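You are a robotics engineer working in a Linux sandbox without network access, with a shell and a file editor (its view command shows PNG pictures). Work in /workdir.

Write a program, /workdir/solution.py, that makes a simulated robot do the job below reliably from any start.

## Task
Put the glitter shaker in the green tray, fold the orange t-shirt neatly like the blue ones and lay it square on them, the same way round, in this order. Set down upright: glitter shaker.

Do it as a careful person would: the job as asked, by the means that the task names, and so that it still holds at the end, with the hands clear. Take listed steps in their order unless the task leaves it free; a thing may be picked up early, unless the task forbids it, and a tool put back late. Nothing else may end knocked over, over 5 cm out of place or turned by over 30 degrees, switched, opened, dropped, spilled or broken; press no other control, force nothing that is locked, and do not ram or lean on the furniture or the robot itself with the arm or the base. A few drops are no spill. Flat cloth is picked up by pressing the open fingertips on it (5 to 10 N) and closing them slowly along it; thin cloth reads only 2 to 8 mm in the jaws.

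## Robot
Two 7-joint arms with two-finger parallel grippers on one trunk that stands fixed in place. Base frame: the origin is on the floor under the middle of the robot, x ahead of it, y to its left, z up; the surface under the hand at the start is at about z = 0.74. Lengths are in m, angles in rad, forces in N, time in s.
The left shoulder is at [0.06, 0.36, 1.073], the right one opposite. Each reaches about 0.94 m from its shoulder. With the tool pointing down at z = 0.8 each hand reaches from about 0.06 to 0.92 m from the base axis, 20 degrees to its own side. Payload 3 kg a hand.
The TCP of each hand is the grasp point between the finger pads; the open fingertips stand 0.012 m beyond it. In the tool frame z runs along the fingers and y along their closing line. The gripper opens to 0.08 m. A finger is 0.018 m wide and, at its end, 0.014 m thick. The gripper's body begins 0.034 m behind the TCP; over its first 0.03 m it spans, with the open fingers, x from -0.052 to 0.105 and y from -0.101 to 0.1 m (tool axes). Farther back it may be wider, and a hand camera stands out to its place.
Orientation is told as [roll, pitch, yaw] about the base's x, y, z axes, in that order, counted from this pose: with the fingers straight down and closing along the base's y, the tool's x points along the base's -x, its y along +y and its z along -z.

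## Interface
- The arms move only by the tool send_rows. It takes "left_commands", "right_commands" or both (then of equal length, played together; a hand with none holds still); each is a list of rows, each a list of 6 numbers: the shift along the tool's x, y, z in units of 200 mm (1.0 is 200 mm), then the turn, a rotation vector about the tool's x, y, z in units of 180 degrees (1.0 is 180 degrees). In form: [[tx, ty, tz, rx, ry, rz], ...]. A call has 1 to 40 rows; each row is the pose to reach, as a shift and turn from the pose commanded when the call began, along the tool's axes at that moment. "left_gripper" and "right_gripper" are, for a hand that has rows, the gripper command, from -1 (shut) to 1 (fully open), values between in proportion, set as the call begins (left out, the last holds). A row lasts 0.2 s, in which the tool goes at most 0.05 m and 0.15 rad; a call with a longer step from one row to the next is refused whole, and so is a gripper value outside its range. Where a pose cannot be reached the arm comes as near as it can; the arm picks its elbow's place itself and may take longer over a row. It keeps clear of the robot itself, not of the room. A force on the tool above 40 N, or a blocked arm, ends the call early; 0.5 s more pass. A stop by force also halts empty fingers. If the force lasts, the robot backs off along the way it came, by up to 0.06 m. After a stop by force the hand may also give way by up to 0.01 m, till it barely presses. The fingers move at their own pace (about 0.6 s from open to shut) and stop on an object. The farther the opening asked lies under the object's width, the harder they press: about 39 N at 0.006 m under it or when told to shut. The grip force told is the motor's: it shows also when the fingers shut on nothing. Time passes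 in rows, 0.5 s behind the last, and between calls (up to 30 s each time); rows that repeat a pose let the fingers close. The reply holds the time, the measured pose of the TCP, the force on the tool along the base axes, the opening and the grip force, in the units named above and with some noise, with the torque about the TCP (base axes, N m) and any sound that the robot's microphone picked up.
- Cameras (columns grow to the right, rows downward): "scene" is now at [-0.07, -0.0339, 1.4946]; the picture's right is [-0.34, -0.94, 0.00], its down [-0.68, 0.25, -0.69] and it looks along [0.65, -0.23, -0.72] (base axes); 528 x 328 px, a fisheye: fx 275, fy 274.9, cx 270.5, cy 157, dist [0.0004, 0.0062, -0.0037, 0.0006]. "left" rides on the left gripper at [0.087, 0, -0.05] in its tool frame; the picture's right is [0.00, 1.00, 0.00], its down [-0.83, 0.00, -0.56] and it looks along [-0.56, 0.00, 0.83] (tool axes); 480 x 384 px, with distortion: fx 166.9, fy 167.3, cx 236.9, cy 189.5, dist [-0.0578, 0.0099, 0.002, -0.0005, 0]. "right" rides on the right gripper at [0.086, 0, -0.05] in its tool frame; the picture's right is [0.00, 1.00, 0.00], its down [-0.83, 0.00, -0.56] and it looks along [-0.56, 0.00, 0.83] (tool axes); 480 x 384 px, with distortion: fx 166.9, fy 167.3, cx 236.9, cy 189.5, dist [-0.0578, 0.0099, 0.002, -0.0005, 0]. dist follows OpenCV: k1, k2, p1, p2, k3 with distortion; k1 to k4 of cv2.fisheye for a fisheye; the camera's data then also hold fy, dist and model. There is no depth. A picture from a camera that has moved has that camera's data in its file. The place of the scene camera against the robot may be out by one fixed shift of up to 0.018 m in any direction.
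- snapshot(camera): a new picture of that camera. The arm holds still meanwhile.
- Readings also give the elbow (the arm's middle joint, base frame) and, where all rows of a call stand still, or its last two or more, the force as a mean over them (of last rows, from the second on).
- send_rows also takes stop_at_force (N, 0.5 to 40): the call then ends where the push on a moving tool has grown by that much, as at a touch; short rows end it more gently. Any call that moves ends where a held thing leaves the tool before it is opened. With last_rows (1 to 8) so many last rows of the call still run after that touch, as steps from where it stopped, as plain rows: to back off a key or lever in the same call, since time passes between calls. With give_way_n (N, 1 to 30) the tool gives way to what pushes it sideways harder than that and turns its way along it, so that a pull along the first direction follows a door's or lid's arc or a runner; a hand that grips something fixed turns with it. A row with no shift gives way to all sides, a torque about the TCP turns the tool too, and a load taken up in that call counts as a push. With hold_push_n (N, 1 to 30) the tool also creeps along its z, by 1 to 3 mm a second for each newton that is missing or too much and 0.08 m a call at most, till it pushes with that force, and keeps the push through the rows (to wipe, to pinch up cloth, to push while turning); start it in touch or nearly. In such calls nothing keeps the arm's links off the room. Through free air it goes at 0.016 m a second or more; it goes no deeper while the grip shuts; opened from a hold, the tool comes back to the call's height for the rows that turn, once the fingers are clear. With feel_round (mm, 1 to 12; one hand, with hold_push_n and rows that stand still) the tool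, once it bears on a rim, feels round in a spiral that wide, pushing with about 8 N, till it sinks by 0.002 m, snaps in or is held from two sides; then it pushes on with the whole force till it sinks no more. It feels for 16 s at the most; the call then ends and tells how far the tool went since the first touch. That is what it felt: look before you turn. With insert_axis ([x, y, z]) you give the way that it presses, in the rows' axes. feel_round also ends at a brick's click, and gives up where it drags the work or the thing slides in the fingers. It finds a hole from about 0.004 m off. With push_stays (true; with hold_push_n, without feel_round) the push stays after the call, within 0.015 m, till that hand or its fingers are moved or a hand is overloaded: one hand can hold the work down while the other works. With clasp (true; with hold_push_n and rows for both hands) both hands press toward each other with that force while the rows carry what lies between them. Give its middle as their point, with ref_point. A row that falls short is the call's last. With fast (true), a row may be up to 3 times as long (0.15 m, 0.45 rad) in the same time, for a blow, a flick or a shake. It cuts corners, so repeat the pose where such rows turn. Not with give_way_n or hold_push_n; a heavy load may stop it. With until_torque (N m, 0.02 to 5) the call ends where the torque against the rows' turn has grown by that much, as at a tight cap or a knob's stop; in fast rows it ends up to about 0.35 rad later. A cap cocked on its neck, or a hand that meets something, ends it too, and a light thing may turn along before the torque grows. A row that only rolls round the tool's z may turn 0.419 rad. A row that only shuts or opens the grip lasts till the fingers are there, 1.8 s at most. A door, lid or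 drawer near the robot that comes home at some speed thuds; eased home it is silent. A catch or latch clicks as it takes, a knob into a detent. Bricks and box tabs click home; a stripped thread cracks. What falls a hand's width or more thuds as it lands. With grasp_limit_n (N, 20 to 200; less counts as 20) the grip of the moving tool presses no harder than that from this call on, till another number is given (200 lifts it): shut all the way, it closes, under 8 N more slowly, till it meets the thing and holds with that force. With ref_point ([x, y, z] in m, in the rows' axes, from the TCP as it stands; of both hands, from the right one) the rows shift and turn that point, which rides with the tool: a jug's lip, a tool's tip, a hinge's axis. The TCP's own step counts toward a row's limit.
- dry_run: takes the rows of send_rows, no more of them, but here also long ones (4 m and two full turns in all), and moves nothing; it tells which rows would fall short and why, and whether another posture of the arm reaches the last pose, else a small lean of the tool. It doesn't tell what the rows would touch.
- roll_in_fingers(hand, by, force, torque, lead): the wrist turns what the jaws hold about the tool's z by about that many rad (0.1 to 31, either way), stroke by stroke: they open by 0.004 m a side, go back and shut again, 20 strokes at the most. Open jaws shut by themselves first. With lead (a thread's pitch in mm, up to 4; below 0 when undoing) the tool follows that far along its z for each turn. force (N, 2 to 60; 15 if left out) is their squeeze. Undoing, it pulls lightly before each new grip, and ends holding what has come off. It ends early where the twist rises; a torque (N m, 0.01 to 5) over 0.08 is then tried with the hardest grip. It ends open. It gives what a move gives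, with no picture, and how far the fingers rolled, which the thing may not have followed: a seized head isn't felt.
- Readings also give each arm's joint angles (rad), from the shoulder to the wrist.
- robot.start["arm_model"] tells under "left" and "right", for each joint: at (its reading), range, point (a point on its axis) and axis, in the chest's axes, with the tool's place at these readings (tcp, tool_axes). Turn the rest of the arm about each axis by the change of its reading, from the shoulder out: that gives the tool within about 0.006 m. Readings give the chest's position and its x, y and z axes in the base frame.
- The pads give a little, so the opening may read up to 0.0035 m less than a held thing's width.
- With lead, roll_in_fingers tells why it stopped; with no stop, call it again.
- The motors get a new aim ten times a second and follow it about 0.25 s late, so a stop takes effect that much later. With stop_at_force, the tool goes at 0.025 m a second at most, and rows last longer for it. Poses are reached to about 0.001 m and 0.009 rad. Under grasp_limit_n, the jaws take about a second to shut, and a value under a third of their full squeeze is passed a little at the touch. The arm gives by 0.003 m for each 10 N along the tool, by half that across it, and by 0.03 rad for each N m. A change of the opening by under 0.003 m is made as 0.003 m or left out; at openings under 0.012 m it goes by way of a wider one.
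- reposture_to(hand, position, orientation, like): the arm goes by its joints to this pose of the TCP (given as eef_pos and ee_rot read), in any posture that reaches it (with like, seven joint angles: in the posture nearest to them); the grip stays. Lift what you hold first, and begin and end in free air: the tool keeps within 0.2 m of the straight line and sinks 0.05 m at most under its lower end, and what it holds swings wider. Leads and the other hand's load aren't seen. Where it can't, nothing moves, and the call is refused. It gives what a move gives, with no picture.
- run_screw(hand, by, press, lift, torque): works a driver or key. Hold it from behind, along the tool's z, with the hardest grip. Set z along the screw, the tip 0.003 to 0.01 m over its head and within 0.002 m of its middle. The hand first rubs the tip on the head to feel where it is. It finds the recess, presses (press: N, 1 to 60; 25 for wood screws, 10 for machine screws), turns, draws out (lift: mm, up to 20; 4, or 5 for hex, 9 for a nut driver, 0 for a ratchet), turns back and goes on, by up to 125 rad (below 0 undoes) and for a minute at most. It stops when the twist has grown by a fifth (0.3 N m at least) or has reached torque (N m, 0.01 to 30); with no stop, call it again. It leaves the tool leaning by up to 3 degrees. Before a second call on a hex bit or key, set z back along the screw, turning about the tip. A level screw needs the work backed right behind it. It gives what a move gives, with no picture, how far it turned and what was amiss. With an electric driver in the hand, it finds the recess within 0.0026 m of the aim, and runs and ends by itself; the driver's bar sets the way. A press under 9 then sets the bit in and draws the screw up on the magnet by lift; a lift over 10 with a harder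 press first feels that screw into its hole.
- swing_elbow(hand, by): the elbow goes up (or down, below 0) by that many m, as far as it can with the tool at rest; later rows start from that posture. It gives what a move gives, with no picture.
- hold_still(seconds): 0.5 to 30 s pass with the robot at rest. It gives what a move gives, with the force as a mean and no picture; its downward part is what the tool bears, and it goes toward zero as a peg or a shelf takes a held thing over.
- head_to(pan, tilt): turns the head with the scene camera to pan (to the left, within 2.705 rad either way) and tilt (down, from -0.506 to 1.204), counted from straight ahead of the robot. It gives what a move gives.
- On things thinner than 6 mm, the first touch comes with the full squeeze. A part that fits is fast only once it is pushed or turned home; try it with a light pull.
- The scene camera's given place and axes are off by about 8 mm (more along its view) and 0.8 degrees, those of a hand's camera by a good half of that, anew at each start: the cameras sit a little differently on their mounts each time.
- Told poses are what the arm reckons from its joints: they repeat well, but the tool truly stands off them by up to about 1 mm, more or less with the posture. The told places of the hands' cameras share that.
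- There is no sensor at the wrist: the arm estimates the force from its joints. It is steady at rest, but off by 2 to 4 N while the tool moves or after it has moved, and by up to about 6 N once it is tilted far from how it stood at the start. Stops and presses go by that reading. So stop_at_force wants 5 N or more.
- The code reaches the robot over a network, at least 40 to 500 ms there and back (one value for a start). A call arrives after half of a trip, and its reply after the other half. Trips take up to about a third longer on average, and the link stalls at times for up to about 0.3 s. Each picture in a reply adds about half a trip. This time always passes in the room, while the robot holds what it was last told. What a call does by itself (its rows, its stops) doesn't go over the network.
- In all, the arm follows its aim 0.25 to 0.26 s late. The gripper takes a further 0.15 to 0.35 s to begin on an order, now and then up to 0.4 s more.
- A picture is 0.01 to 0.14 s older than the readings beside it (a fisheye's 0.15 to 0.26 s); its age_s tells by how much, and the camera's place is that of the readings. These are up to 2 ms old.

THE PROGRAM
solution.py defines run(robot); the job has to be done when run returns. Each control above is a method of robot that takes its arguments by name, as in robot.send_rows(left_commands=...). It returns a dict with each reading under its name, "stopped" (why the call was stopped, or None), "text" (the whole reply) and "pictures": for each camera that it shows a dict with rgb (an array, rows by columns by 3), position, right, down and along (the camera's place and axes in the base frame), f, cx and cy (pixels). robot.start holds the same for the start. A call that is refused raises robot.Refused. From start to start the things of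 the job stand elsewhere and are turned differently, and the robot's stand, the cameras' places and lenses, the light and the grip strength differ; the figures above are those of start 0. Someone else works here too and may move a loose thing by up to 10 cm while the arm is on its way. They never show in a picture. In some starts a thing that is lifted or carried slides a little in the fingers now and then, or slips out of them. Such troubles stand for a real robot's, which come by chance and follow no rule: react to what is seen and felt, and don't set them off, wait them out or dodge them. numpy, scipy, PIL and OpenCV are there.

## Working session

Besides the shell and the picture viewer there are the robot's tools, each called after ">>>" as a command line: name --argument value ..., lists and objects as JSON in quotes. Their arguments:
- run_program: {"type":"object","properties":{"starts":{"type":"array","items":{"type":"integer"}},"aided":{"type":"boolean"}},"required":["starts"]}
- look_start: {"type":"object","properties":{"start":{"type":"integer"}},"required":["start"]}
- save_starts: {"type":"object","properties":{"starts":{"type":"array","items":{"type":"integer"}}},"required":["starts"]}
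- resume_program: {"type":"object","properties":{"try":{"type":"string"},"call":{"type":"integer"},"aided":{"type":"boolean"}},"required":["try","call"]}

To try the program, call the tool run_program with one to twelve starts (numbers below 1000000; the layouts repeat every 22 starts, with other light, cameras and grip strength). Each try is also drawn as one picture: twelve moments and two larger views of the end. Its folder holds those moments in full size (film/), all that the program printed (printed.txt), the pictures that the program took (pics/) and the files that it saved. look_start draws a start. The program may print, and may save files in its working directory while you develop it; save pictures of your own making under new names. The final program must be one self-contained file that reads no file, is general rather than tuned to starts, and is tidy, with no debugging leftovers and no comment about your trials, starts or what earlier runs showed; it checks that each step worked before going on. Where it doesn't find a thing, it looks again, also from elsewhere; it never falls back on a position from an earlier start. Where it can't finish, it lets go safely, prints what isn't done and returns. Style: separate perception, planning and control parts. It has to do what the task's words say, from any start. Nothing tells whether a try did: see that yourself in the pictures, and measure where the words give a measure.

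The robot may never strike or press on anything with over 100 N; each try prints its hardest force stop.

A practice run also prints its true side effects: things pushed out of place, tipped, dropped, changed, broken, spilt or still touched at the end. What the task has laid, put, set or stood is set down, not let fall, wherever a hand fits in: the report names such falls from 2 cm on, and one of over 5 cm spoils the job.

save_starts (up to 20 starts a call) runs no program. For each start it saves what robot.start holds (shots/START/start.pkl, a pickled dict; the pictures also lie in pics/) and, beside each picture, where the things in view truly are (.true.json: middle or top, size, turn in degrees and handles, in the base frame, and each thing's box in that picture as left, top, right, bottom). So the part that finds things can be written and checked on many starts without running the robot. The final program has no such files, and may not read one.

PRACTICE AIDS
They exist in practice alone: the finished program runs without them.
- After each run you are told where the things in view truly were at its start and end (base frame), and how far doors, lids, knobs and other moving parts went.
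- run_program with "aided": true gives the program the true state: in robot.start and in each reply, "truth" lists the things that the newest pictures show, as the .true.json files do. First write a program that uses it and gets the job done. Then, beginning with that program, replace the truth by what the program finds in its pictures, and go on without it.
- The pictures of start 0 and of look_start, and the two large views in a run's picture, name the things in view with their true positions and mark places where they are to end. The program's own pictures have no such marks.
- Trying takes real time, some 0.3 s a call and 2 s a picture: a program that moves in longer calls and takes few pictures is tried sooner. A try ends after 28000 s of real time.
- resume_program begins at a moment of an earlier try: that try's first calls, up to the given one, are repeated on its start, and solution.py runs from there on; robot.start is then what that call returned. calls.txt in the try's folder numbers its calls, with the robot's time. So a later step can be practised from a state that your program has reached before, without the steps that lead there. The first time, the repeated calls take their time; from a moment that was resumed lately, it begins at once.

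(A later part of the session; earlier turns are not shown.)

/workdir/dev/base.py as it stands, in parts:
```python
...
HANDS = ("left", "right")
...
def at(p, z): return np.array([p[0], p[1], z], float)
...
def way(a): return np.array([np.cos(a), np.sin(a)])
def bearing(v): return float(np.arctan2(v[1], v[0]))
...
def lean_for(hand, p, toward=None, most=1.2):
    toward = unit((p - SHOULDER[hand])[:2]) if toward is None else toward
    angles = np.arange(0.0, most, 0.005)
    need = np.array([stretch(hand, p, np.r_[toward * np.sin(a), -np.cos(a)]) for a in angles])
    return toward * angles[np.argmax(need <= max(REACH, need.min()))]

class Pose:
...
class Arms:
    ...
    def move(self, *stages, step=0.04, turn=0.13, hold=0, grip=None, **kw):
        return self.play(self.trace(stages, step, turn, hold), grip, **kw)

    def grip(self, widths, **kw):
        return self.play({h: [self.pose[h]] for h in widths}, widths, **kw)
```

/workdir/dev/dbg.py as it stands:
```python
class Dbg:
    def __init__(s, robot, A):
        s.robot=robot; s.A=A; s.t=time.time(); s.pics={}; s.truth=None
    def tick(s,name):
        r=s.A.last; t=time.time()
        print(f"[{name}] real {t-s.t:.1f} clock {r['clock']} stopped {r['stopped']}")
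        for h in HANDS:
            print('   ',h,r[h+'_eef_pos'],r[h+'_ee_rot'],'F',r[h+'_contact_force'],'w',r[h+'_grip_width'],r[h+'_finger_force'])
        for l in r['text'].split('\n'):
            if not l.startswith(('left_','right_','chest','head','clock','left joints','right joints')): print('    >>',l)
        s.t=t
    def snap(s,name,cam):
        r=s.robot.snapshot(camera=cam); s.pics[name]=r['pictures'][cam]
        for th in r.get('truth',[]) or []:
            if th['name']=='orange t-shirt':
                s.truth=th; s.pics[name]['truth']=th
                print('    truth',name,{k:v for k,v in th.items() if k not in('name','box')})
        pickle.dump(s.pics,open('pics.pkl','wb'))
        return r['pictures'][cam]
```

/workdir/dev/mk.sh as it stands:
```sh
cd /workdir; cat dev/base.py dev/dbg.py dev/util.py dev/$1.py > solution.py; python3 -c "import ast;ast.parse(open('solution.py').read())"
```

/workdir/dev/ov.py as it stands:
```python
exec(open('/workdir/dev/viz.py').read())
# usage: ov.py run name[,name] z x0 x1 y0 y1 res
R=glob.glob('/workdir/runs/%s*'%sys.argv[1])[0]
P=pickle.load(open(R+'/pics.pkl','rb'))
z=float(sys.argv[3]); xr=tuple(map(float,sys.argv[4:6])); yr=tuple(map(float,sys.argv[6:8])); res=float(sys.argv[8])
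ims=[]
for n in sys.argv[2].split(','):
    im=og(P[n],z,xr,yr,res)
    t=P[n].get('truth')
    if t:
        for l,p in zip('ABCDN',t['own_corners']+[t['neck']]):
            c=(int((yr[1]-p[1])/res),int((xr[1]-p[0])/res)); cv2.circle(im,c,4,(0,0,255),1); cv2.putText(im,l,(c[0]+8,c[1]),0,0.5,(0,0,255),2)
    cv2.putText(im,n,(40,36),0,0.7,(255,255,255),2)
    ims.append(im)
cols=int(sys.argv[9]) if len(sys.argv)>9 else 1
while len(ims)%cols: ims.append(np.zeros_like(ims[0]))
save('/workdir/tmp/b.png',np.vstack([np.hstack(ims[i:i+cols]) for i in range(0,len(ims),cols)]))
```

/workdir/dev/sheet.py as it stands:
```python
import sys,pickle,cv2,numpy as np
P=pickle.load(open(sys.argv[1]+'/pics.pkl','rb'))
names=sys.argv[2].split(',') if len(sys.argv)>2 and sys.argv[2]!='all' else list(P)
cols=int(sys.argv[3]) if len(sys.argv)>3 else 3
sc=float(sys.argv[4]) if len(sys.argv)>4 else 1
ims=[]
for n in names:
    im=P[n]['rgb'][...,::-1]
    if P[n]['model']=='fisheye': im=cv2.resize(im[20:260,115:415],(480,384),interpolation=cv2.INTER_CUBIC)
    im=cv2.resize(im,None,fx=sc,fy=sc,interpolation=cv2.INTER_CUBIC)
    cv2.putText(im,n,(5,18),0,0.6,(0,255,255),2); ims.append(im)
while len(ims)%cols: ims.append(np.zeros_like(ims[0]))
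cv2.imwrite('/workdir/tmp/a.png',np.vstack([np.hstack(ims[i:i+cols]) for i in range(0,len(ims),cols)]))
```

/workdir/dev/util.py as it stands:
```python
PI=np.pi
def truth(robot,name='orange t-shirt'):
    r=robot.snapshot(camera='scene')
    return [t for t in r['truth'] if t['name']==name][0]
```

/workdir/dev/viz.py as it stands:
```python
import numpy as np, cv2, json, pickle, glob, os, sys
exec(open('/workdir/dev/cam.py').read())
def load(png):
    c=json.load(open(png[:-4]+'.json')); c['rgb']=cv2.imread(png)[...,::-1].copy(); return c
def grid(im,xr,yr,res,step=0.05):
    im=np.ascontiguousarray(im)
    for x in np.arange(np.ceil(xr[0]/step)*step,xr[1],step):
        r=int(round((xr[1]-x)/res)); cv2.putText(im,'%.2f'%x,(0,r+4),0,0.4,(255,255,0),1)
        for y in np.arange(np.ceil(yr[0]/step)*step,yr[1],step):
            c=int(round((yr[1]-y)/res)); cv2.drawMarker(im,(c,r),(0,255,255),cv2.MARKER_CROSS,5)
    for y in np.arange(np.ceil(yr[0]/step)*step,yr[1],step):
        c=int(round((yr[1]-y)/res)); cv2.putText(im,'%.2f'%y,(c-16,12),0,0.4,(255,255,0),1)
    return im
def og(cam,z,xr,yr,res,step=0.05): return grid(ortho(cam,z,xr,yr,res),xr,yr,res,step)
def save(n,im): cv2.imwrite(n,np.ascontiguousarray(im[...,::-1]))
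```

View /workdir/tmp/a.png

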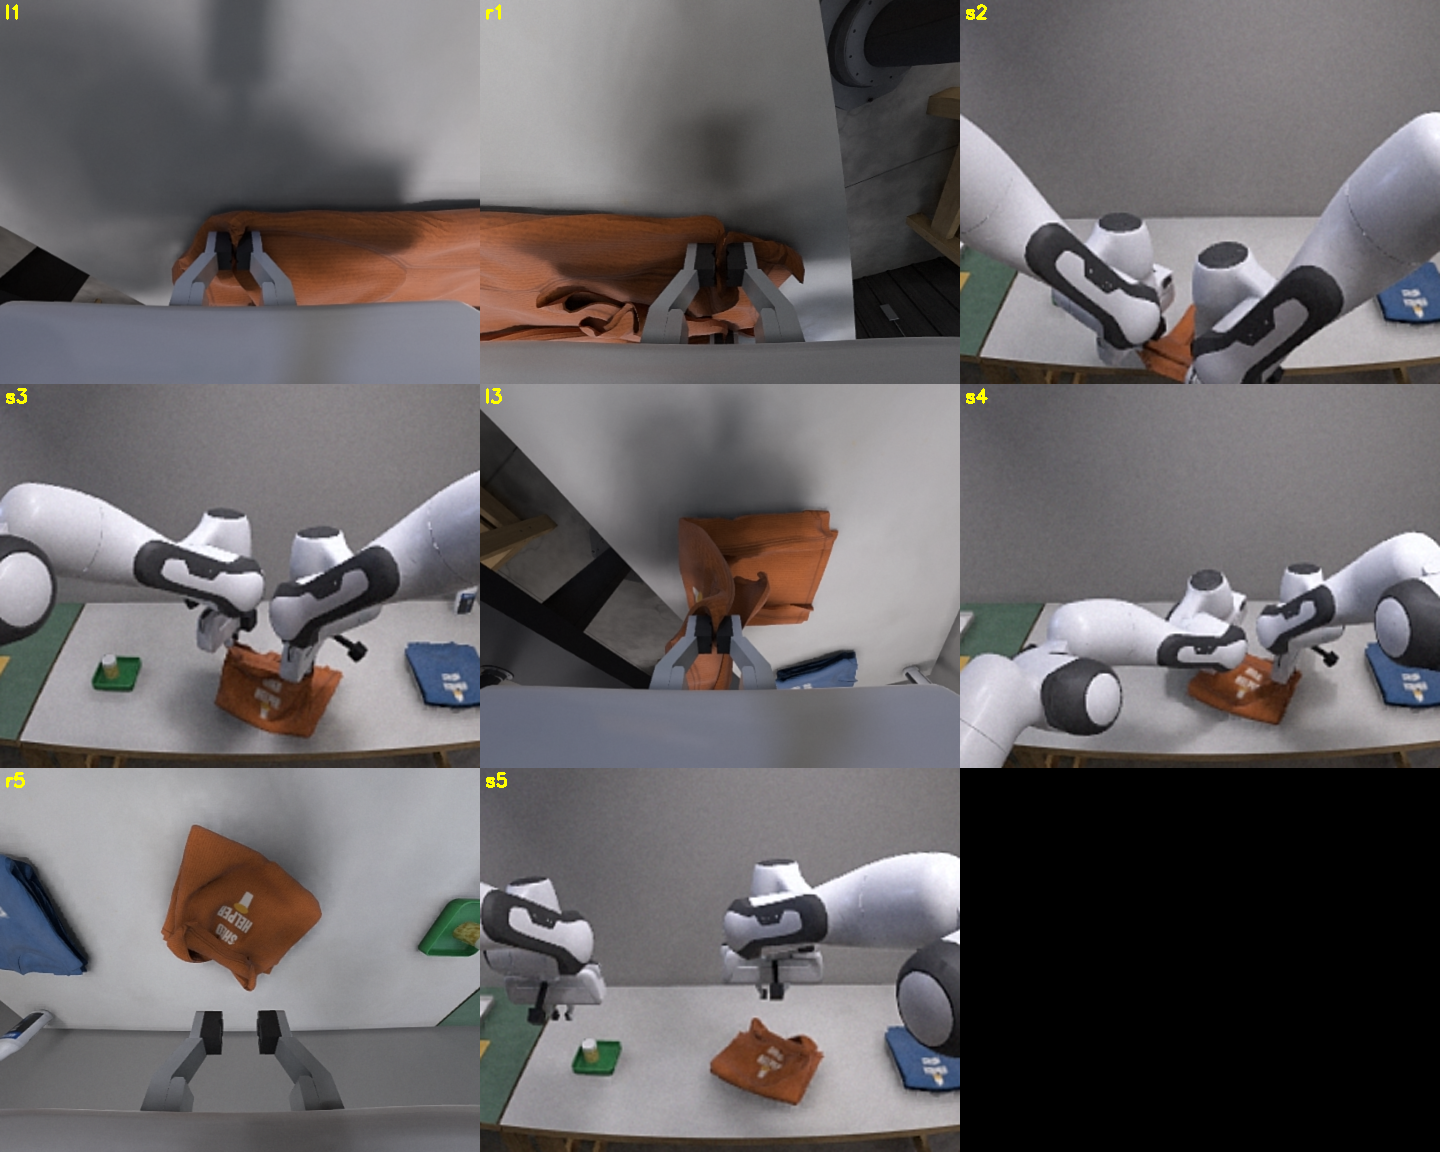

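View /workdir/runs/024_start0/film.png

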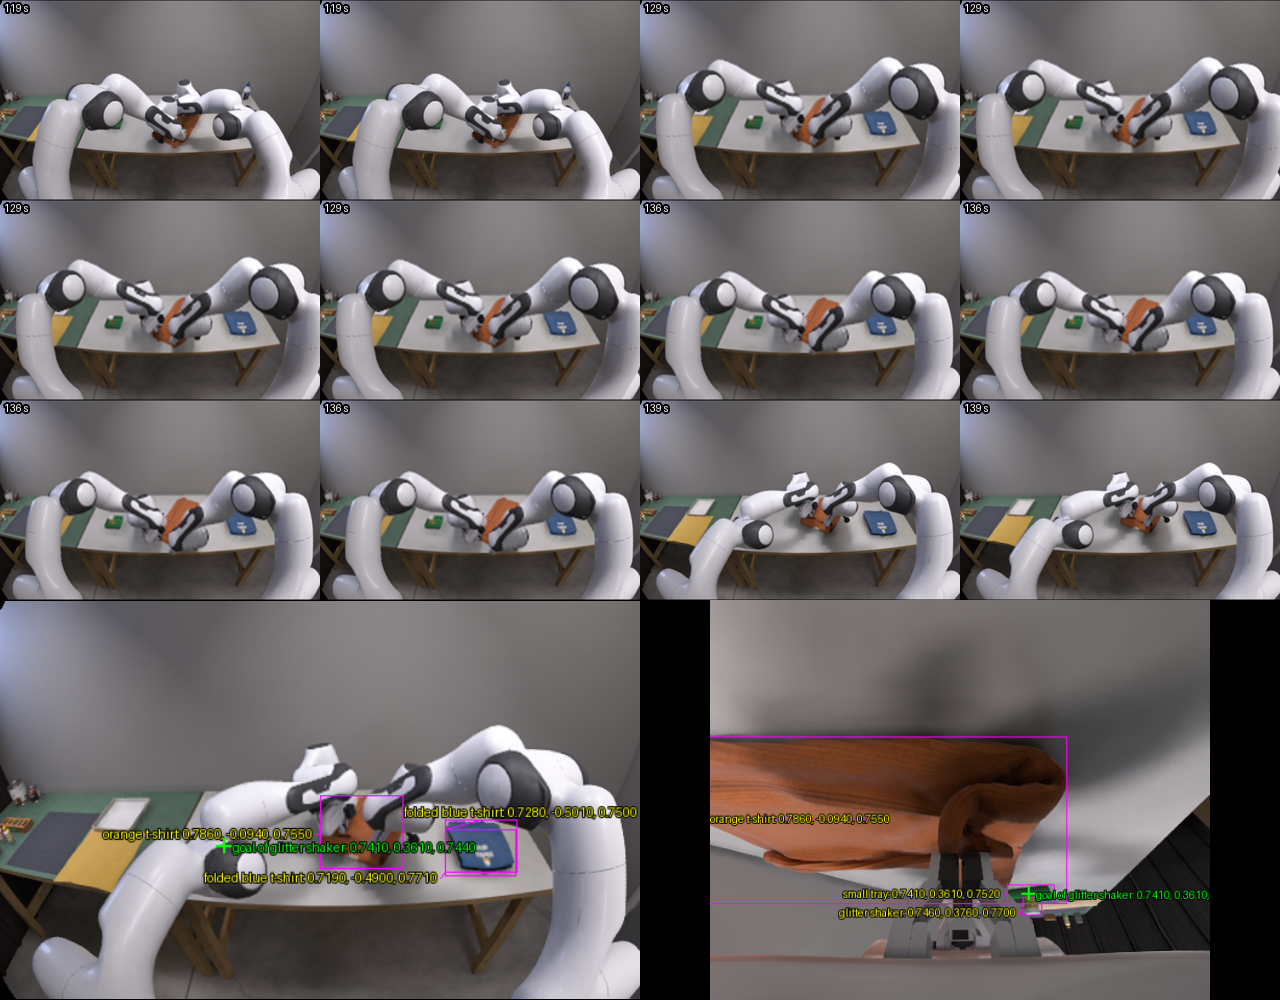

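```bash
cd /workdir; python3 dev/ov.py 023 r5 0.755 0.5 0.95 -0.35 0.15 0.0006 1; tail -5 runs/023_start0/calls.txt; python3 - <<'E'
import json,glob
for f in glob.glob('/workdir/shots/0/pics/*.true.json'):
    for t in json.load(open(f))['things']:
        if 'blue' in t['name']: print(f,t)
E
tail -8 runs/023_start0/printed.txt | cut -c1-600
```

```text
70 145.8 s snapshot
71 151.4 s send_rows
72 158.6 s send_rows
73 158.7 s snapshot
74 158.8 s snapshot
    left [0.8196, -0.0252, 0.7758] [0.386, 0.007, -2.066] F [-0.6, 1.1, 2.1] w 0.0029 25.1
    right [0.7369, -0.1778, 0.7744] [0.0, 0.0, 1.082] F [1.1, -0.6, 1.9] w 0.0032 39.2
    truth s4 {'centre': [0.721, -0.07, 0.753], 'corners': [[0.686, 0.075, 0.748], [0.578, -0.129, 0.757], [0.755, -0.209, 0.748], [0.838, -0.018, 0.759]], 'top_z': 0.785, 'own_corners': [[0.826, -0.034, 0.744], [0.752, -0.192, 0.749], [0.766, -0.06, 0.751], [0.793, -0.051, 0.745]], 'lies_open': 0.27, 'neck': [0.745, -0.093, 0.772]}
[look] real 52.5 clock 158.6 stopped None
    left [0.6031, 0.3506, 0.9989] [-0.004, -0.005, -0.012] F [-0.9, -0.8, -0.3] w 0.0199 0.0
    right [0.7, -0.0701, 0.9795] [-0.007, 0.005, -0.004] F [-0.4, -0.6, 1.2] w 0.0203 0.0
    truth r5 {'centre': [0.737, -0.075, 0.754], 'corners': [[0.707, 0.07, 0.748], [0.591, -0.129, 0.757], [0.766, -0.216, 0.746], [0.872, -0.045, 0.767]], 'top_z': 0.791, 'own_corners': [[0.843, -0.043, 0.745], [0.764, -0.198, 0.75], [0.781, -0.068, 0.752], [0.807, -0.06, 0.749]], 'lies_open': 0.27, 'neck': [0.764, -0.098, 0.771]}
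    truth s5 {'centre': [0.737, -0.075, 0.754], 'corners': [[0.707, 0.07, 0.748], [0.591, -0.129, 0.757], [0.766, -0.216, 0.746], [0.872, -0.045, 0.767]], 'top_z': 0.791, 'own_corners': [[0.843, -0.043, 0.745], [0.764, -0.198, 0.75], [0.781, -0.068, 0.752], [0.807, -0.06, 0.749]], 'lies_open': 0.27, 'neck': [0.764, -0.098, 0.771]}
```

View /workdir/tmp/b.png

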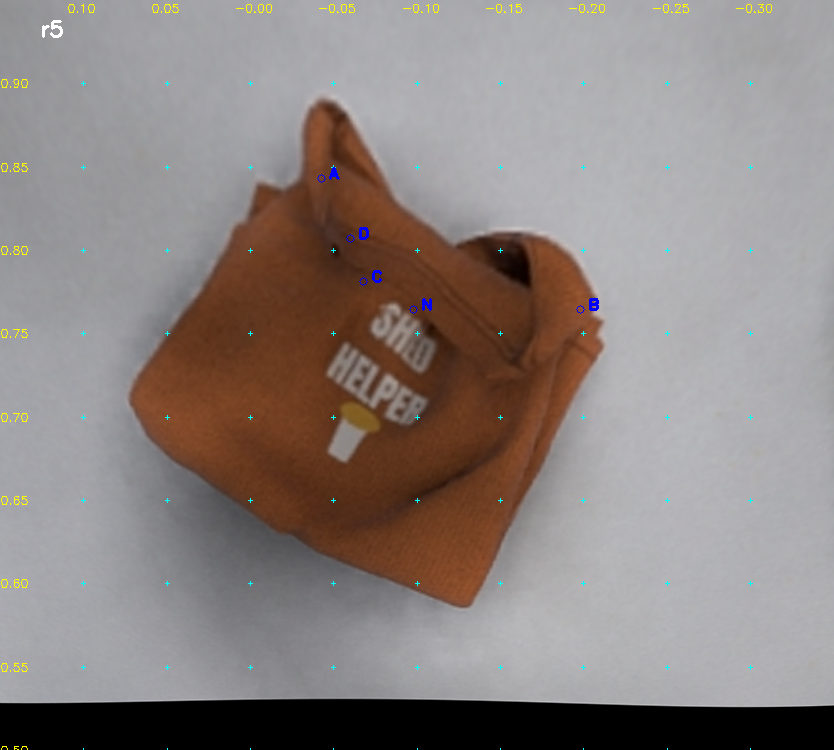

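```bash
cd /workdir; cat > dev/e20.py <<'E'
def run(robot):
    A = Arms(robot); D=Dbg(robot,A)
    r=robot.snapshot(camera='scene')
    P=[t for t in r['truth'] if 'blue' in t['name']]; print(P)
    a=np.radians(-30); e=way(a)
    g=np.array([0.635,-0.027])+e*0.008
    A.move(dict(right=Pose(at(g,0.84),a+PI/2)),step=0.048,grip={'right':0.05})
    if not A.move(dict(right=Pose(at(g,0.7535),a+PI/2)),step=0.02): return
    D.tick('touch')
    A.grip({'right':0}); D.tick('shut')
    if not A.move(dict(right=Pose(at(g+e*0.03,0.85),a+PI/2)),dict(right=Pose(at(g+e*0.1,0.95),a+PI/2)),dict(right=Pose(at(g+e*0.14,1.05),a+PI/2)),step=0.04): return
    D.tick('hang'); D.snap('s1','scene'); D.snap('l1','left')
    top=max(P,key=lambda t:(t.get('middle') or t.get('centre') or t.get('top'))[2])
    c=np.array((top.get('middle') or top.get('centre') or top.get('top'))[:2]); b=np.radians(top.get('turn',top.get('yaw',-90))+90); f=way(b)
    print(c,b)
    def R(d,z): return dict(right=Pose(at(c+f*d,z),b+PI/2))
    if not A.move(R(0.16,1.05),R(0.16,1.02),R(0.10,0.99),step=0.035): return
    D.tick('over'); D.snap('s2','scene')
    if not A.move(R(0.02,0.94),R(-0.06,0.87),R(-0.11,0.81),step=0.025): return
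    D.snap('s3','scene'); D.snap('r3','right')
    A.grip({'right':0.03})
    A.move(R(-0.125,0.83),R(-0.08,1.02)); D.snap('r4','right'); D.snap('s4','scene')
E
bash dev/mk.sh e20
```

```text
(no output)
```

>>> resume_program --try "023_start0" --call 72 --aided true

```text
start 0: the program crashed; ended at 167 s after 7 calls; force stops 0; side effects: hs tee is still touched; picture: runs/025_start0/film.png
truly, at the start (base frame, m): glitter shaker middle [0.706, -0.282, 0.766], turned 119.0 degrees; green tray top [0.74, 0.353, 0.744], turned -93.0 degrees; orange t-shirt middle [0.704, 0.06, 0.75], its own corners (two of the hem, then the upper outer ends) [[0.644, 0.157, 0.767], [0.622, 0.117, 0.742], [0.71, 0.245, 0.758], [0.664, -0.209, 0.741]], the middle of its top edge [0.67, -0.019, 0.772], 42% lying open; small tray middle [0.74, 0.353, 0.752], turned -93.0 degrees
truly, at the end (base frame, m): glitter shaker middle [0.746, 0.376, 0.77], turned 120.0 degrees; green tray top [0.741, 0.361, 0.744], turned -91.0 degrees; orange t-shirt middle [0.765, -0.103, 0.911], its own corners (two of the hem, then the upper outer ends) [[0.768, -0.058, 0.82], [0.704, -0.095, 0.815], [0.794, -0.108, 0.824], [0.778, -0.075, 0.806]], the middle of its top edge [0.76, -0.143, 0.807], 12% lying open; small tray middle [0.741, 0.361, 0.752], turned -91.0 degrees
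[]
[touch] real 5.3 clock 162.7 stopped None
    left [0.6035, 0.3506, 0.9988] [-0.003, -0.005, -0.012] F [-1.0, -1.0, 0.0] w 0.0199 0.2
    right [0.6445, -0.0298, 0.7561] [-0.005, -0.009, 1.049] F [-1.0, -1.8, 6.9] w 0.0502 0.1
[shut] real 8.4 clock 164.3 stopped None
    left [0.6034, 0.3506, 0.9988] [-0.003, -0.005, -0.012] F [-1.2, -1.0, 0.1] w 0.0199 0.0
    right [0.6445, -0.0291, 0.7564] [-0.003, -0.005, 1.047] F [1.4, -0.4, 6.0] w 0.004 26.8
[hang] real 14.2 clock 166.9 stopped None
    left [0.6037, 0.3506, 0.9986] [-0.003, -0.005, -0.012] F [-1.2, -0.5, -0.5] w 0.0199 0.0
    right [0.7637, -0.1013, 1.0495] [0.0, -0.005, 1.047] F [-0.8, -1.0, -0.4] w 0.004 26.0
    truth s1 {'centre': [0.769, -0.106, 0.91], 'corners': [[0.743, -0.028, 0.957], [0.684, -0.147, 0.999], [0.819, -0.173, 0.832], [0.848, -0.068, 0.804]], 'top_z': 1.063, 'own_corners': [[0.775, -0.064, 0.819], [0.713, -0.103, 0.812], [0.8, -0.11, 0.825], [0.788, -0.079, 0.806]], 'lies_open': 0.12, 'neck': [0.77, -0.148, 0.807]}
    truth l1 {'centre': [0.767, -0.104, 0.911], 'corners': [[0.745, -0.026, 0.958], [0.682, -0.142, 1.001], [0.812, -0.175, 0.831], [0.848, -0.07, 0.805]], 'top_z': 1.064, 'own_corners': [[0.77, -0.062, 0.82], [0.709, -0.099, 0.814], [0.798, -0.11, 0.825], [0.782, -0.079, 0.806]], 'lies_open': 0.11, 'neck': [0.765, -0.145, 0.808]}
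Traceback (most recent call last):
  File "solution.py", line 139, in run
    top=max(P,key=lambda t:(t.get('middle') or t.get('centre') or t.get('top'))[2])
ValueError: max() iterable argument is empty
```

```bash
cd /workdir; python3 dev/sheet.py runs/025_start0 all 2; tail -3 runs/025_start0/calls.txt; python3 - <<'E'
import json,glob
for f in glob.glob('/workdir/shots/1/pics/*.true.json'):
    for t in json.load(open(f))['things']:
        if 'blue' in t['name']: print(f,t)
E
```

```text
77 166.9 s send_rows
78 167.0 s snapshot
79 167.1 s snapshot
/workdir/shots/1/pics/000_scene.true.json {'name': 'folded blue t-shirt', 'centre': [0.697, -0.363, 0.771], 'size': [0.215, 0.244, 0.021], 'yaw': -82.0, 'tilt': 0, 'foot_top_z': [0.761, 0.781], 'box': [296, 105, 361, 147]}
/workdir/shots/1/pics/000_scene.true.json {'name': 'folded blue t-shirt', 'centre': [0.711, -0.364, 0.75], 'size': [0.215, 0.244, 0.021], 'yaw': -85.0, 'tilt': 0, 'foot_top_z': [0.738, 0.762], 'box': [297, 117, 360, 150]}
/workdir/shots/1/pics/000_right.true.json {'name': 'folded blue t-shirt', 'centre': [0.697, -0.363, 0.771], 'size': [0.215, 0.244, 0.021], 'yaw': -82.0, 'tilt': 0, 'foot_top_z': [0.761, 0.781], 'box': [54, 131, 188, 230]}
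/workdir/shots/1/pics/000_right.true.json {'name': 'folded blue t-shirt', 'centre': [0.711, -0.364, 0.75], 'size': [0.215, 0.244, 0.021], 'yaw': -85.0, 'tilt': 0, 'foot_top_z': [0.738, 0.762], 'box': [148, 134, 187, 219]}
/workdir/shots/1/pics/000_left.true.json {'name': 'folded blue t-shirt', 'centre': [0.697, -0.363, 0.771], 'size': [0.215, 0.244, 0.021], 'yaw': -82.0, 'tilt': 0, 'foot_top_z': [0.761, 0.781], 'box': [-10, 189, 63, 251]}
/workdir/shots/1/pics/000_left.true.json {'name': 'folded blue t-shirt', 'centre': [0.711, -0.364, 0.75], 'size': [0.215, 0.244, 0.021], 'yaw': -85.0, 'tilt': 0, 'foot_top_z': [0.738, 0.762], 'box': [-10, 187, 66, 243]}
```

View /workdir/tmp/a.png

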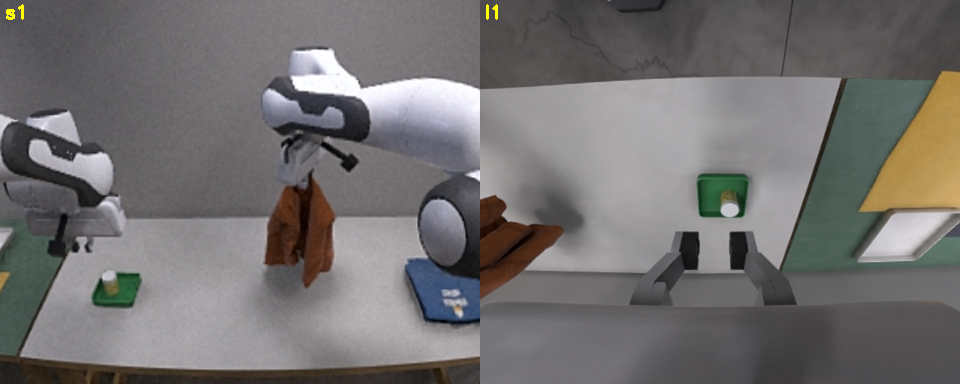

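```bash
cd /workdir; cat > dev/e21.py <<'E'
def run(robot):
    A = Arms(robot); D=Dbg(robot,A)
    robot.head_to(pan=-0.55,tilt=0.7)
    r=robot.snapshot(camera='scene')
    P=[t for t in r['truth'] if 'blue' in t['name']]; print(P)
    c=np.array([0.719,-0.49]); b=0.1
    if P:
        top=max(P,key=lambda t:t['centre'][2]); c=np.array(top['centre'][:2]); b=np.radians(top['yaw']+90)
    f=way(b)
    print(c,b)
    def R(d,z): return dict(right=Pose(at(c+f*d,z),b+PI/2))
    if not A.move(R(0.16,1.05),R(0.16,1.02),R(0.10,0.99),step=0.035): return
    D.tick('over'); D.snap('s2','scene')
    if not A.move(R(0.02,0.94),R(-0.06,0.87),R(-0.11,0.81),step=0.025): return
    D.snap('s3','scene'); D.snap('r3','right')
    A.grip({'right':0.03})
    A.move(R(-0.125,0.83),R(-0.08,1.02)); D.snap('r4','right'); D.snap('s4','scene')
E
bash dev/mk.sh e21
```

```text
(no output)
```

>>> resume_program --try "025_start0" --call 79 --aided true

```text
start 0: the program ran to its end; ended at 179 s after 11 calls; force stops 0; side effects: none; picture: runs/026_start0/film.png
truly, at the start (base frame, m): glitter shaker middle [0.706, -0.282, 0.766], turned 119.0 degrees; green tray top [0.74, 0.353, 0.744], turned -93.0 degrees; orange t-shirt middle [0.704, 0.06, 0.75], its own corners (two of the hem, then the upper outer ends) [[0.644, 0.157, 0.767], [0.622, 0.117, 0.742], [0.71, 0.245, 0.758], [0.664, -0.209, 0.741]], the middle of its top edge [0.67, -0.019, 0.772], 42% lying open; small tray middle [0.74, 0.353, 0.752], turned -93.0 degrees
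truly, at the end (base frame, m): glitter shaker middle [0.746, 0.376, 0.77], turned 120.0 degrees; green tray top [0.741, 0.361, 0.744], turned -91.0 degrees; orange t-shirt middle [0.735, -0.484, 0.799], its own corners (two of the hem, then the upper outer ends) [[0.822, -0.438, 0.783], [0.788, -0.533, 0.785], [0.836, -0.477, 0.782], [0.843, -0.409, 0.786]], the middle of its top edge [0.839, -0.525, 0.785], 26% lying open; folded blue t-shirt middle [0.719, -0.49, 0.771], turned -92.0 degrees; folded blue t-shirt middle [0.728, -0.501, 0.75], turned -95.0 degrees; small tray middle [0.741, 0.361, 0.752], turned -91.0 degrees
[]
[ 0.719 -0.49 ] 0.1
[over] real 29.2 clock 172.4 stopped None
    left [0.6034, 0.3504, 0.9985] [-0.004, -0.005, -0.012] F [-1.3, -2.0, -0.7] w 0.0199 0.0
    right [0.8198, -0.4795, 0.989] [-0.004, -0.004, 1.67] F [0.3, 0.1, 1.1] w 0.004 26.2
    truth s2 {'centre': [0.834, -0.475, 0.849], 'corners': [[0.893, -0.402, 0.75], [0.769, -0.419, 0.894], [0.771, -0.549, 0.932], [0.892, -0.543, 0.751]], 'top_z': 1.003, 'own_corners': [[0.847, -0.437, 0.769], [0.833, -0.521, 0.789], [0.85, -0.468, 0.754], [0.859, -0.424, 0.751]], 'lies_open': 0.13, 'neck': [0.861, -0.513, 0.748]}
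    truth s3 {'centre': [0.734, -0.485, 0.799], 'corners': [[0.82, -0.357, 0.767], [0.619, -0.442, 0.795], [0.617, -0.536, 0.799], [0.859, -0.561, 0.79]], 'top_z': 0.831, 'own_corners': [[0.822, -0.438, 0.783], [0.788, -0.533, 0.786], [0.836, -0.477, 0.782], [0.842, -0.41, 0.785]], 'lies_open': 0.25, 'neck': [0.838, -0.524, 0.786]}
    truth r3 {'centre': [0.734, -0.485, 0.799], 'corners': [[0.82, -0.357, 0.768], [0.619, -0.442, 0.795], [0.617, -0.536, 0.799], [0.859, -0.561, 0.79]], 'top_z': 0.831, 'own_corners': [[0.822, -0.438, 0.783], [0.788, -0.533, 0.786], [0.836, -0.477, 0.782], [0.842, -0.41, 0.785]], 'lies_open': 0.25, 'neck': [0.838, -0.524, 0.786]}
    truth r4 {'centre': [0.735, -0.484, 0.799], 'corners': [[0.821, -0.359, 0.761], [0.604, -0.457, 0.796], [0.644, -0.554, 0.783], [0.86, -0.562, 0.785]], 'top_z': 0.832, 'own_corners': [[0.822, -0.438, 0.783], [0.788, -0.533, 0.785], [0.836, -0.477, 0.782], [0.843, -0.409, 0.786]], 'lies_open': 0.26, 'neck': [0.839, -0.525, 0.785]}
    truth s4 {'centre': [0.735, -0.484, 0.799], 'corners': [[0.821, -0.359, 0.761], [0.604, -0.457, 0.796], [0.644, -0.554, 0.783], [0.86, -0.562, 0.785]], 'top_z': 0.832, 'own_corners': [[0.822, -0.438, 0.783], [0.788, -0.533, 0.785], [0.836, -0.477, 0.782], [0.843, -0.409, 0.786]], 'lies_open': 0.26, 'neck': [0.839, -0.525, 0.785]}
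```

```bash
cd /workdir; python3 dev/sheet.py runs/026_start0 all 3
```

```text
(no output)
```

View /workdir/tmp/a.png

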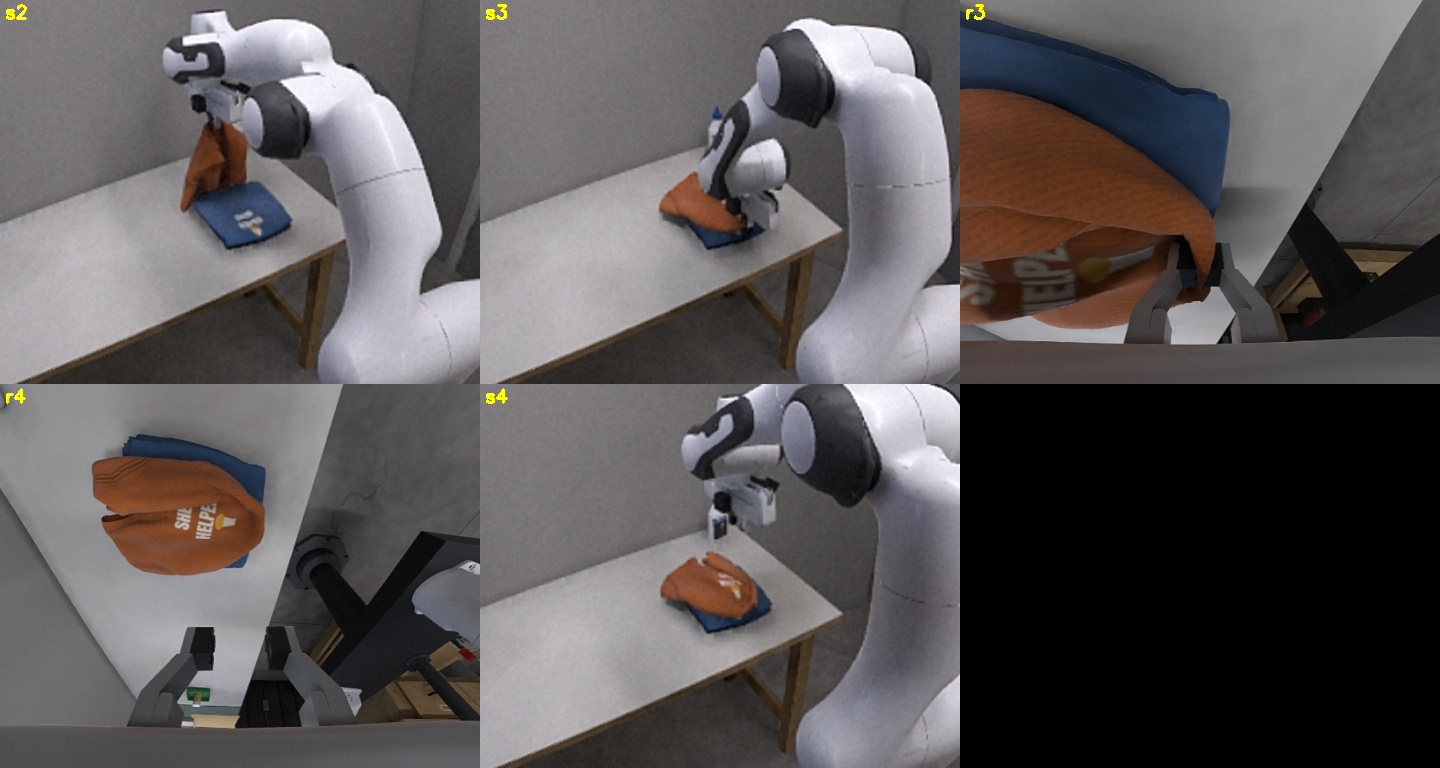

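```bash
cd /workdir; cat dev/e17.py dev/e14.py dev/e12.py; grep -h "blue\|push" runs/016_start*/printed.txt | cut -c1-220 | head -30; python3 dev/ov.py 018 l5,r5 0.75 0.48 0.95 -0.35 0.35 0.001 2
```

```text
def run(robot):
    A = Arms(robot); D=Dbg(robot,A)
    n0=np.array([0.615,0.185]); n1=np.array([0.595,-0.05]); T=np.radians(75); z=0.7535
    def two(s,z=z,**k):
        th=T*s; n=n0+(n1-n0)*s**1.2+np.array([0.025*np.sin(PI*s),0]); r=n-0.25*way(PI/2+th)
        yr=PI/2+th
        ln=lean_for('right',at(r,0.7535),-way(yr)) if s>0.25 else np.zeros(2); print(s,r,ln)
        return dict(left=Pose(at(n,z),-PI/2+th,[0,0]),right=Pose(at(r,z),yr,ln),**k)
    A.move(two(0,0.82),step=0.048,grip={'left':0.03,'right':0.06})
    A.move(two(0),step=0.02); D.tick('touch')
    ok=A.move(*[two(s) for s in np.arange(1,11)/10],step=0.03); D.tick('turn'); D.snap('s2','scene')
    A.move({h:Pose(A.pose[h].p+[0,0,0.08],A.pose[h].yaw,A.pose[h].lean) for h in HANDS},dict(right=Pose([0.62,-0.4,0.95],PI/2)),dict(left=Pose([0.70,-0.04,1.0],0,[0.1,0])),step=0.048)
    D.snap('l3','left')
def run(robot):
    A = Arms(robot); D=Dbg(robot,A)
    cd=np.radians(20)
    L=np.array([0.868,0.108])-0.017*way(cd)+np.array([0,-0.004]); R=np.array([0.772,-0.184])-0.014*way(np.radians(0))+np.array([0,-0.002])
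    yl=cd-PI/2
    ll=lean_for('left',at(L,0.753),toward=way(yl)); print(ll)
    A.move(dict(left=Pose(at(L,0.80),yl,ll),right=Pose(at(R,0.80),PI/2)),step=0.048,grip={'left':0.03,'right':0.026})
    A.move(dict(left=Pose(at(L,0.754),yl,ll),right=Pose(at(R,0.7525),PI/2)),step=0.02); D.tick('touch')
    A.grip({'left':0,'right':0}); D.tick('shut')
    D.snap('l1','left'); D.snap('r1','right')
    xc=0.725
    def over(s,**k):
        out={}
        for h,G,yaw in (('left',np.array([0.84,0.105]),yl+(-PI/2-yl)*min(1,s)),('right',np.array([0.765,-0.222]),PI/2)):
            r=G[0]-xc
            out[h]=Pose([xc+r*np.cos(s)+0.008*s/3,G[1],max(0.757+r*np.sin(s)*0.8,0.768)],yaw)
        return dict(out,**k)
    A.move(*[over(s) for s in (0.4,1.0,1.5,2.0,2.5,3.0)],step=0.03); D.tick('fold')
    A.grip({'left':0.02,'right':0.02})
    look=dict(left=Pose([0.66,0.12,1.0],0,[-0.1,0]),right=Pose([0.66,-0.25,1.0],0))
    A.move({h:Pose(A.pose[h].p+[-0.04,0,0],A.pose[h].yaw) for h in HANDS},{h:Pose(A.pose[h].p+[-0.05,0,0.08],A.pose[h].yaw) for h in HANDS},look,step=0.04); D.tick('look')
    D.snap('l5','left'); D.snap('r5','right')
    def dry(name,*stages):
        paths=A.trace(stages,step=0.1,turn=0.4)
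        r=robot.dry_run(**{h+'_commands':A.rows(h,p) for h,p in paths.items()})
        print(name,len(paths['left']),r['text'][:260].replace('\n',' | '))
    for y in (0.0,-0.1,-0.2):
      for ln in (0.15,0.3):
        dry((y,ln),dict(left=Pose([0.71,0.19,0.85],-PI,[0,0])),
            dict(left=Pose([0.71,0.19,0.757],-PI,[0,0]),right=Pose([0.53,0.19,0.757],0,[ln,0])),
            dict(left=Pose([0.71,y,0.77],-PI,lean_for('left',np.array([0.71,y,0.77]),np.array([0,-1.0]))),right=Pose([0.53,y,0.77],0,[ln,0])))
def run(robot):
    A = Arms(robot); D=Dbg(robot,A)
    def dry(name,*stages):
        paths=A.trace(stages,step=0.1,turn=0.4)
        r=robot.dry_run(**{h+'_commands':A.rows(h,p) for h,p in paths.items()})
        print(name,len(paths['right']),r['text'][:300].replace('\n',' | '))
    for lean in (0.0,0.15,0.3):
        dry(('hem',lean),dict(right=Pose([0.69,-0.215,0.757],PI,[0,0])),dict(left=Pose([0.53,-0.215,0.757],0,[lean,0])))
    for y in (0.1,0.2):
      for lean in (0.3,0.5,0.8):
        dry(('end',y,lean),dict(right=Pose([0.69,-0.215,0.9],PI,[0,0])),dict(left=Pose([0.53,-0.215,0.9],0,[0.3,0])),
            dict(right=Pose([0.69,y,0.78],PI),left=Pose([0.53,y,0.78],0,[lean*0.7,-lean*0.7])))
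    def pile():
        r=robot.snapshot(camera='right'); D.snap('p%d'%len(D.pics),'right')
        b=sorted([t for t in r['truth'] if t['name']=='folded blue t-shirt'],key=lambda t:t['centre'][2]); print(b); return b
    look=dict(right=Pose([0.68,-0.47,1.0],0))
    A.move(look,step=0.048); b=pile()
    c=np.array(b[0]['centre'][:2]); a=np.radians(b[0]['yaw']+90); e=way(a); n=way(a+PI/2)
    p=c-n*0.14
    A.move(dict(right=Pose(at(p,0.85),a+PI/2,[0,0])),dict(right=Pose(at(p,0.758),a+PI/2,[0,0])))
    A.move(dict(right=Pose(at(p+n*0.05,0.758),a+PI/2,[0,0])),step=0.01); D.tick('push'); D.snap('q','right')
    A.move(dict(right=Pose(at(p+n*0.03,0.758),a+PI/2,[0,0])),dict(right=Pose(at(p+n*0.03,0.87),a+PI/2,[0,0])),look); pile()
[{'name': 'folded blue t-shirt', 'centre': [0.728, -0.501, 0.75], 'size': [0.215, 0.244, 0.021], 'yaw': -95.0, 'tilt': 0, 'foot_top_z': [0.738, 0.762]}, {'name': 'folded blue t-shirt', 'centre': [0.719, -0.49, 0.771], 's
[push] real 23.1 clock 9.8 stopped None
[{'name': 'folded blue t-shirt', 'centre': [0.727, -0.48, 0.75], 'size': [0.215, 0.244, 0.021], 'yaw': -93.0, 'tilt': 0, 'foot_top_z': [0.738, 0.762]}, {'name': 'folded blue t-shirt', 'centre': [0.717, -0.472, 0.771], 's
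[{'name': 'folded blue t-shirt', 'centre': [0.711, -0.364, 0.75], 'size': [0.215, 0.244, 0.021], 'yaw': -85.0, 'tilt': 0, 'foot_top_z': [0.738, 0.762]}, {'name': 'folded blue t-shirt', 'centre': [0.697, -0.363, 0.771], '
[push] real 26.7 clock 11.9 stopped None
[{'name': 'folded blue t-shirt', 'centre': [0.706, -0.336, 0.75], 'size': [0.215, 0.244, 0.021], 'yaw': -83.0, 'tilt': 0, 'foot_top_z': [0.738, 0.762]}, {'name': 'folded blue t-shirt', 'centre': [0.692, -0.337, 0.771], '
[{'name': 'folded blue t-shirt', 'centre': [0.728, -0.383, 0.75], 'size': [0.215, 0.244, 0.021], 'yaw': -84.0, 'tilt': 0, 'foot_top_z': [0.738, 0.762]}, {'name': 'folded blue t-shirt', 'centre': [0.715, -0.383, 0.771], '
[push] real 22.4 clock 10.1 stopped None
[{'name': 'folded blue t-shirt', 'centre': [0.722, -0.354, 0.75], 'size': [0.215, 0.244, 0.021], 'yaw': -82.0, 'tilt': 0, 'foot_top_z': [0.738, 0.762]}, {'name': 'folded blue t-shirt', 'centre': [0.708, -0.355, 0.771], '
```

View /workdir/tmp/b.png

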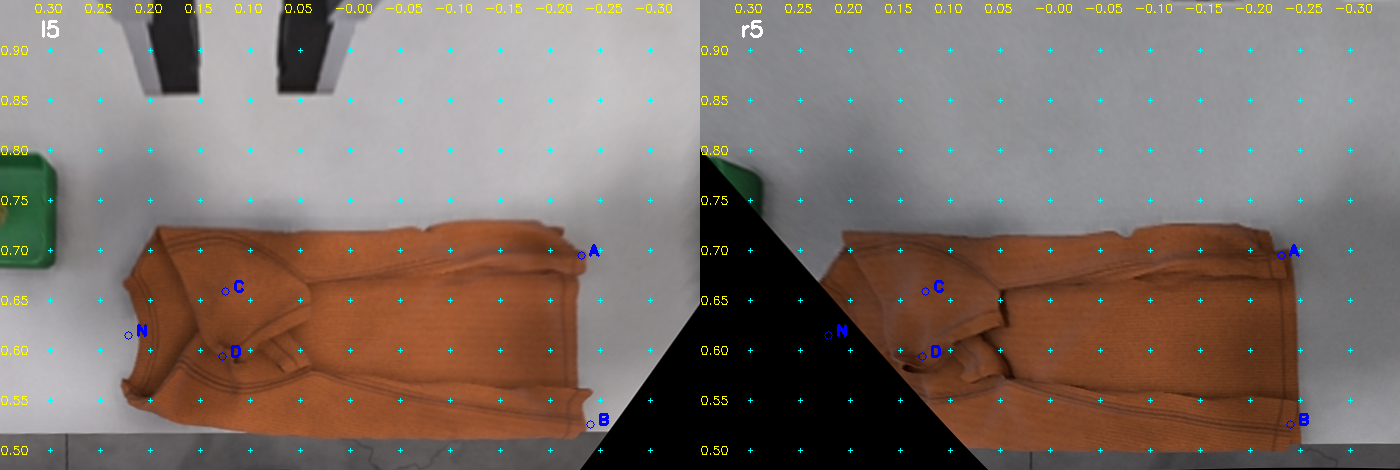

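```bash
cd /workdir; cat >> dev/util.py <<'E'
def rot(a): return np.array([[np.cos(a),-np.sin(a)],[np.sin(a),np.cos(a)]])
def up(A,dz,hands=HANDS,d=(0,0)): return {h:Pose(A.pose[h].p+[d[0],d[1],dz],A.pose[h].yaw,A.pose[h].lean) for h in hands}
def pile_truth(robot,D,name):
    r=robot.snapshot(camera='right'); D.snap(name,'right')
    b=sorted([t for t in r['truth'] if t['name']=='folded blue t-shirt'],key=lambda t:t['centre'][2]); print([(t['centre'],t['yaw']) for t in b])
    return [(np.array(t['centre'][:2]),np.radians(t['yaw']+90)) for t in b]
def push(A,D,c0,a0,c1,a1,side,tilt):
    """side -1: from the right."""
    w=a1-a0; w=w if abs(w)>1e-3 else 1e-3
    v=rot(-a0-w/2)@(c1-c0)*(w/2)/np.sin(w/2)
    s=np.clip((0.016*w+side*0.107*v[0])/v[1],-0.06,0.06); print('push',v,w,s)
    def hand(t,gap,z):
        a=a0+w*t; c=c0+(rot(a0+w*t/2)@v)*2*np.sin(w*t/2)/w
        p=at(c+rot(a)@[s,side*(0.107+0.012+gap)],z)
        ln=-side*way(a+PI/2)*tilt if tilt else None
        return dict(right=Pose(p,a+PI/2,ln))
    z=0.762
    if not A.move(hand(0,0.03,0.88),step=0.048,grip={'right':0.08}): return False
    if not A.move(hand(0,0.03,z),hand(0,0.01,z),step=0.03): return False
    if not A.move(*[hand(t,0,z) for t in np.linspace(0,1,9)],step=0.02): return False
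    D.tick('pushed')
    return A.move(hand(1,0.025,z),hand(1,0.03,0.88))
E
cat > dev/e22.py <<'E'
def run(robot):
    A = Arms(robot); D=Dbg(robot,A)
    n0=np.array([0.615,0.185]); n1=np.array([0.61,0.08]); T=np.radians(60); z=0.7535
    def two(s,z=z,**k):
        th=T*s; n=n0+(n1-n0)*s**1.2+np.array([0.02*np.sin(PI*s),0]); r=n-0.25*way(PI/2+th)
        yr=PI/2+th
        ln=lean_for('right',at(r,0.7535),-way(yr)) if s>0.25 else np.zeros(2)
        return dict(left=Pose(at(n,z),-PI/2+th,[0,0]),right=Pose(at(r,z),yr,ln),**k)
    A.move(two(0,0.82),step=0.048,grip={'left':0.03,'right':0.06})
    A.move(two(0),step=0.02); D.tick('touch')
    ok=A.move(*[two(s) for s in np.arange(1,11)/10],step=0.03); D.tick('turn')
    A.move(up(A,0.08),dict(right=Pose([0.62,-0.4,0.95],PI/2)),dict(left=Pose([0.68,0.05,1.0],0,[-0.1,0])),step=0.048)
    D.snap('l1','left'); t=D.truth
    N=np.array(t['neck'][:2]); hem=(np.array(t['own_corners'][0][:2])+np.array(t['own_corners'][1][:2]))/2
    a=bearing(hem-N); e=way(a); n=way(a+PI/2); print(N,hem,np.degrees(a),np.linalg.norm(hem-N))
    Y=dict(left=a-PI/2,right=a+PI/2)
    def pair(c,z,hs=0.078,**k):
        l=at(c+n*hs,z); r=at(c-n*hs,z)
        return dict(left=Pose(l,Y['left']),right=Pose(r,Y['right'],lean_for('right',r)+n*0.06),**k)
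    g=N+e*0.028
    A.move(dict(left=pair(g,0.88)['left']),pair(g,0.84),step=0.048,grip={'left':0.03,'right':0.03})
    if not A.move(pair(g,0.753),step=0.02): return
    D.tick('touch')
    A.grip({'left':0,'right':0}); D.tick('shut'); D.snap('l2','left'); D.snap('r2','right')
    cr=N+e*0.025; r=0.215
    if not A.move(pair(g-0.02*e,0.785),pair(cr-0.205*e,0.82),step=0.03): return
    D.tick('drag'); D.snap('s2','scene')
    if not A.move(*[pair(cr-e*r*np.cos(s),0.757+r*np.sin(s)*0.75) for s in (0.7,1.1,1.5,1.9,2.3,2.7)],pair(cr+e*0.205,0.775),step=0.03): return
    D.tick('fold'); D.snap('s3','scene')
    A.grip({'left':0.03,'right':0.03})
    A.move(up(A,0,d=e*0.025),up(A,0.08,d=e*0.02),dict(left=Pose([0.66,0.14,1.0],0),right=Pose([0.66,-0.42,1.0],0)),step=0.04); D.tick('look')
    D.snap('l4','left')
E
bash dev/mk.sh e22
```

```text
(no output)
```

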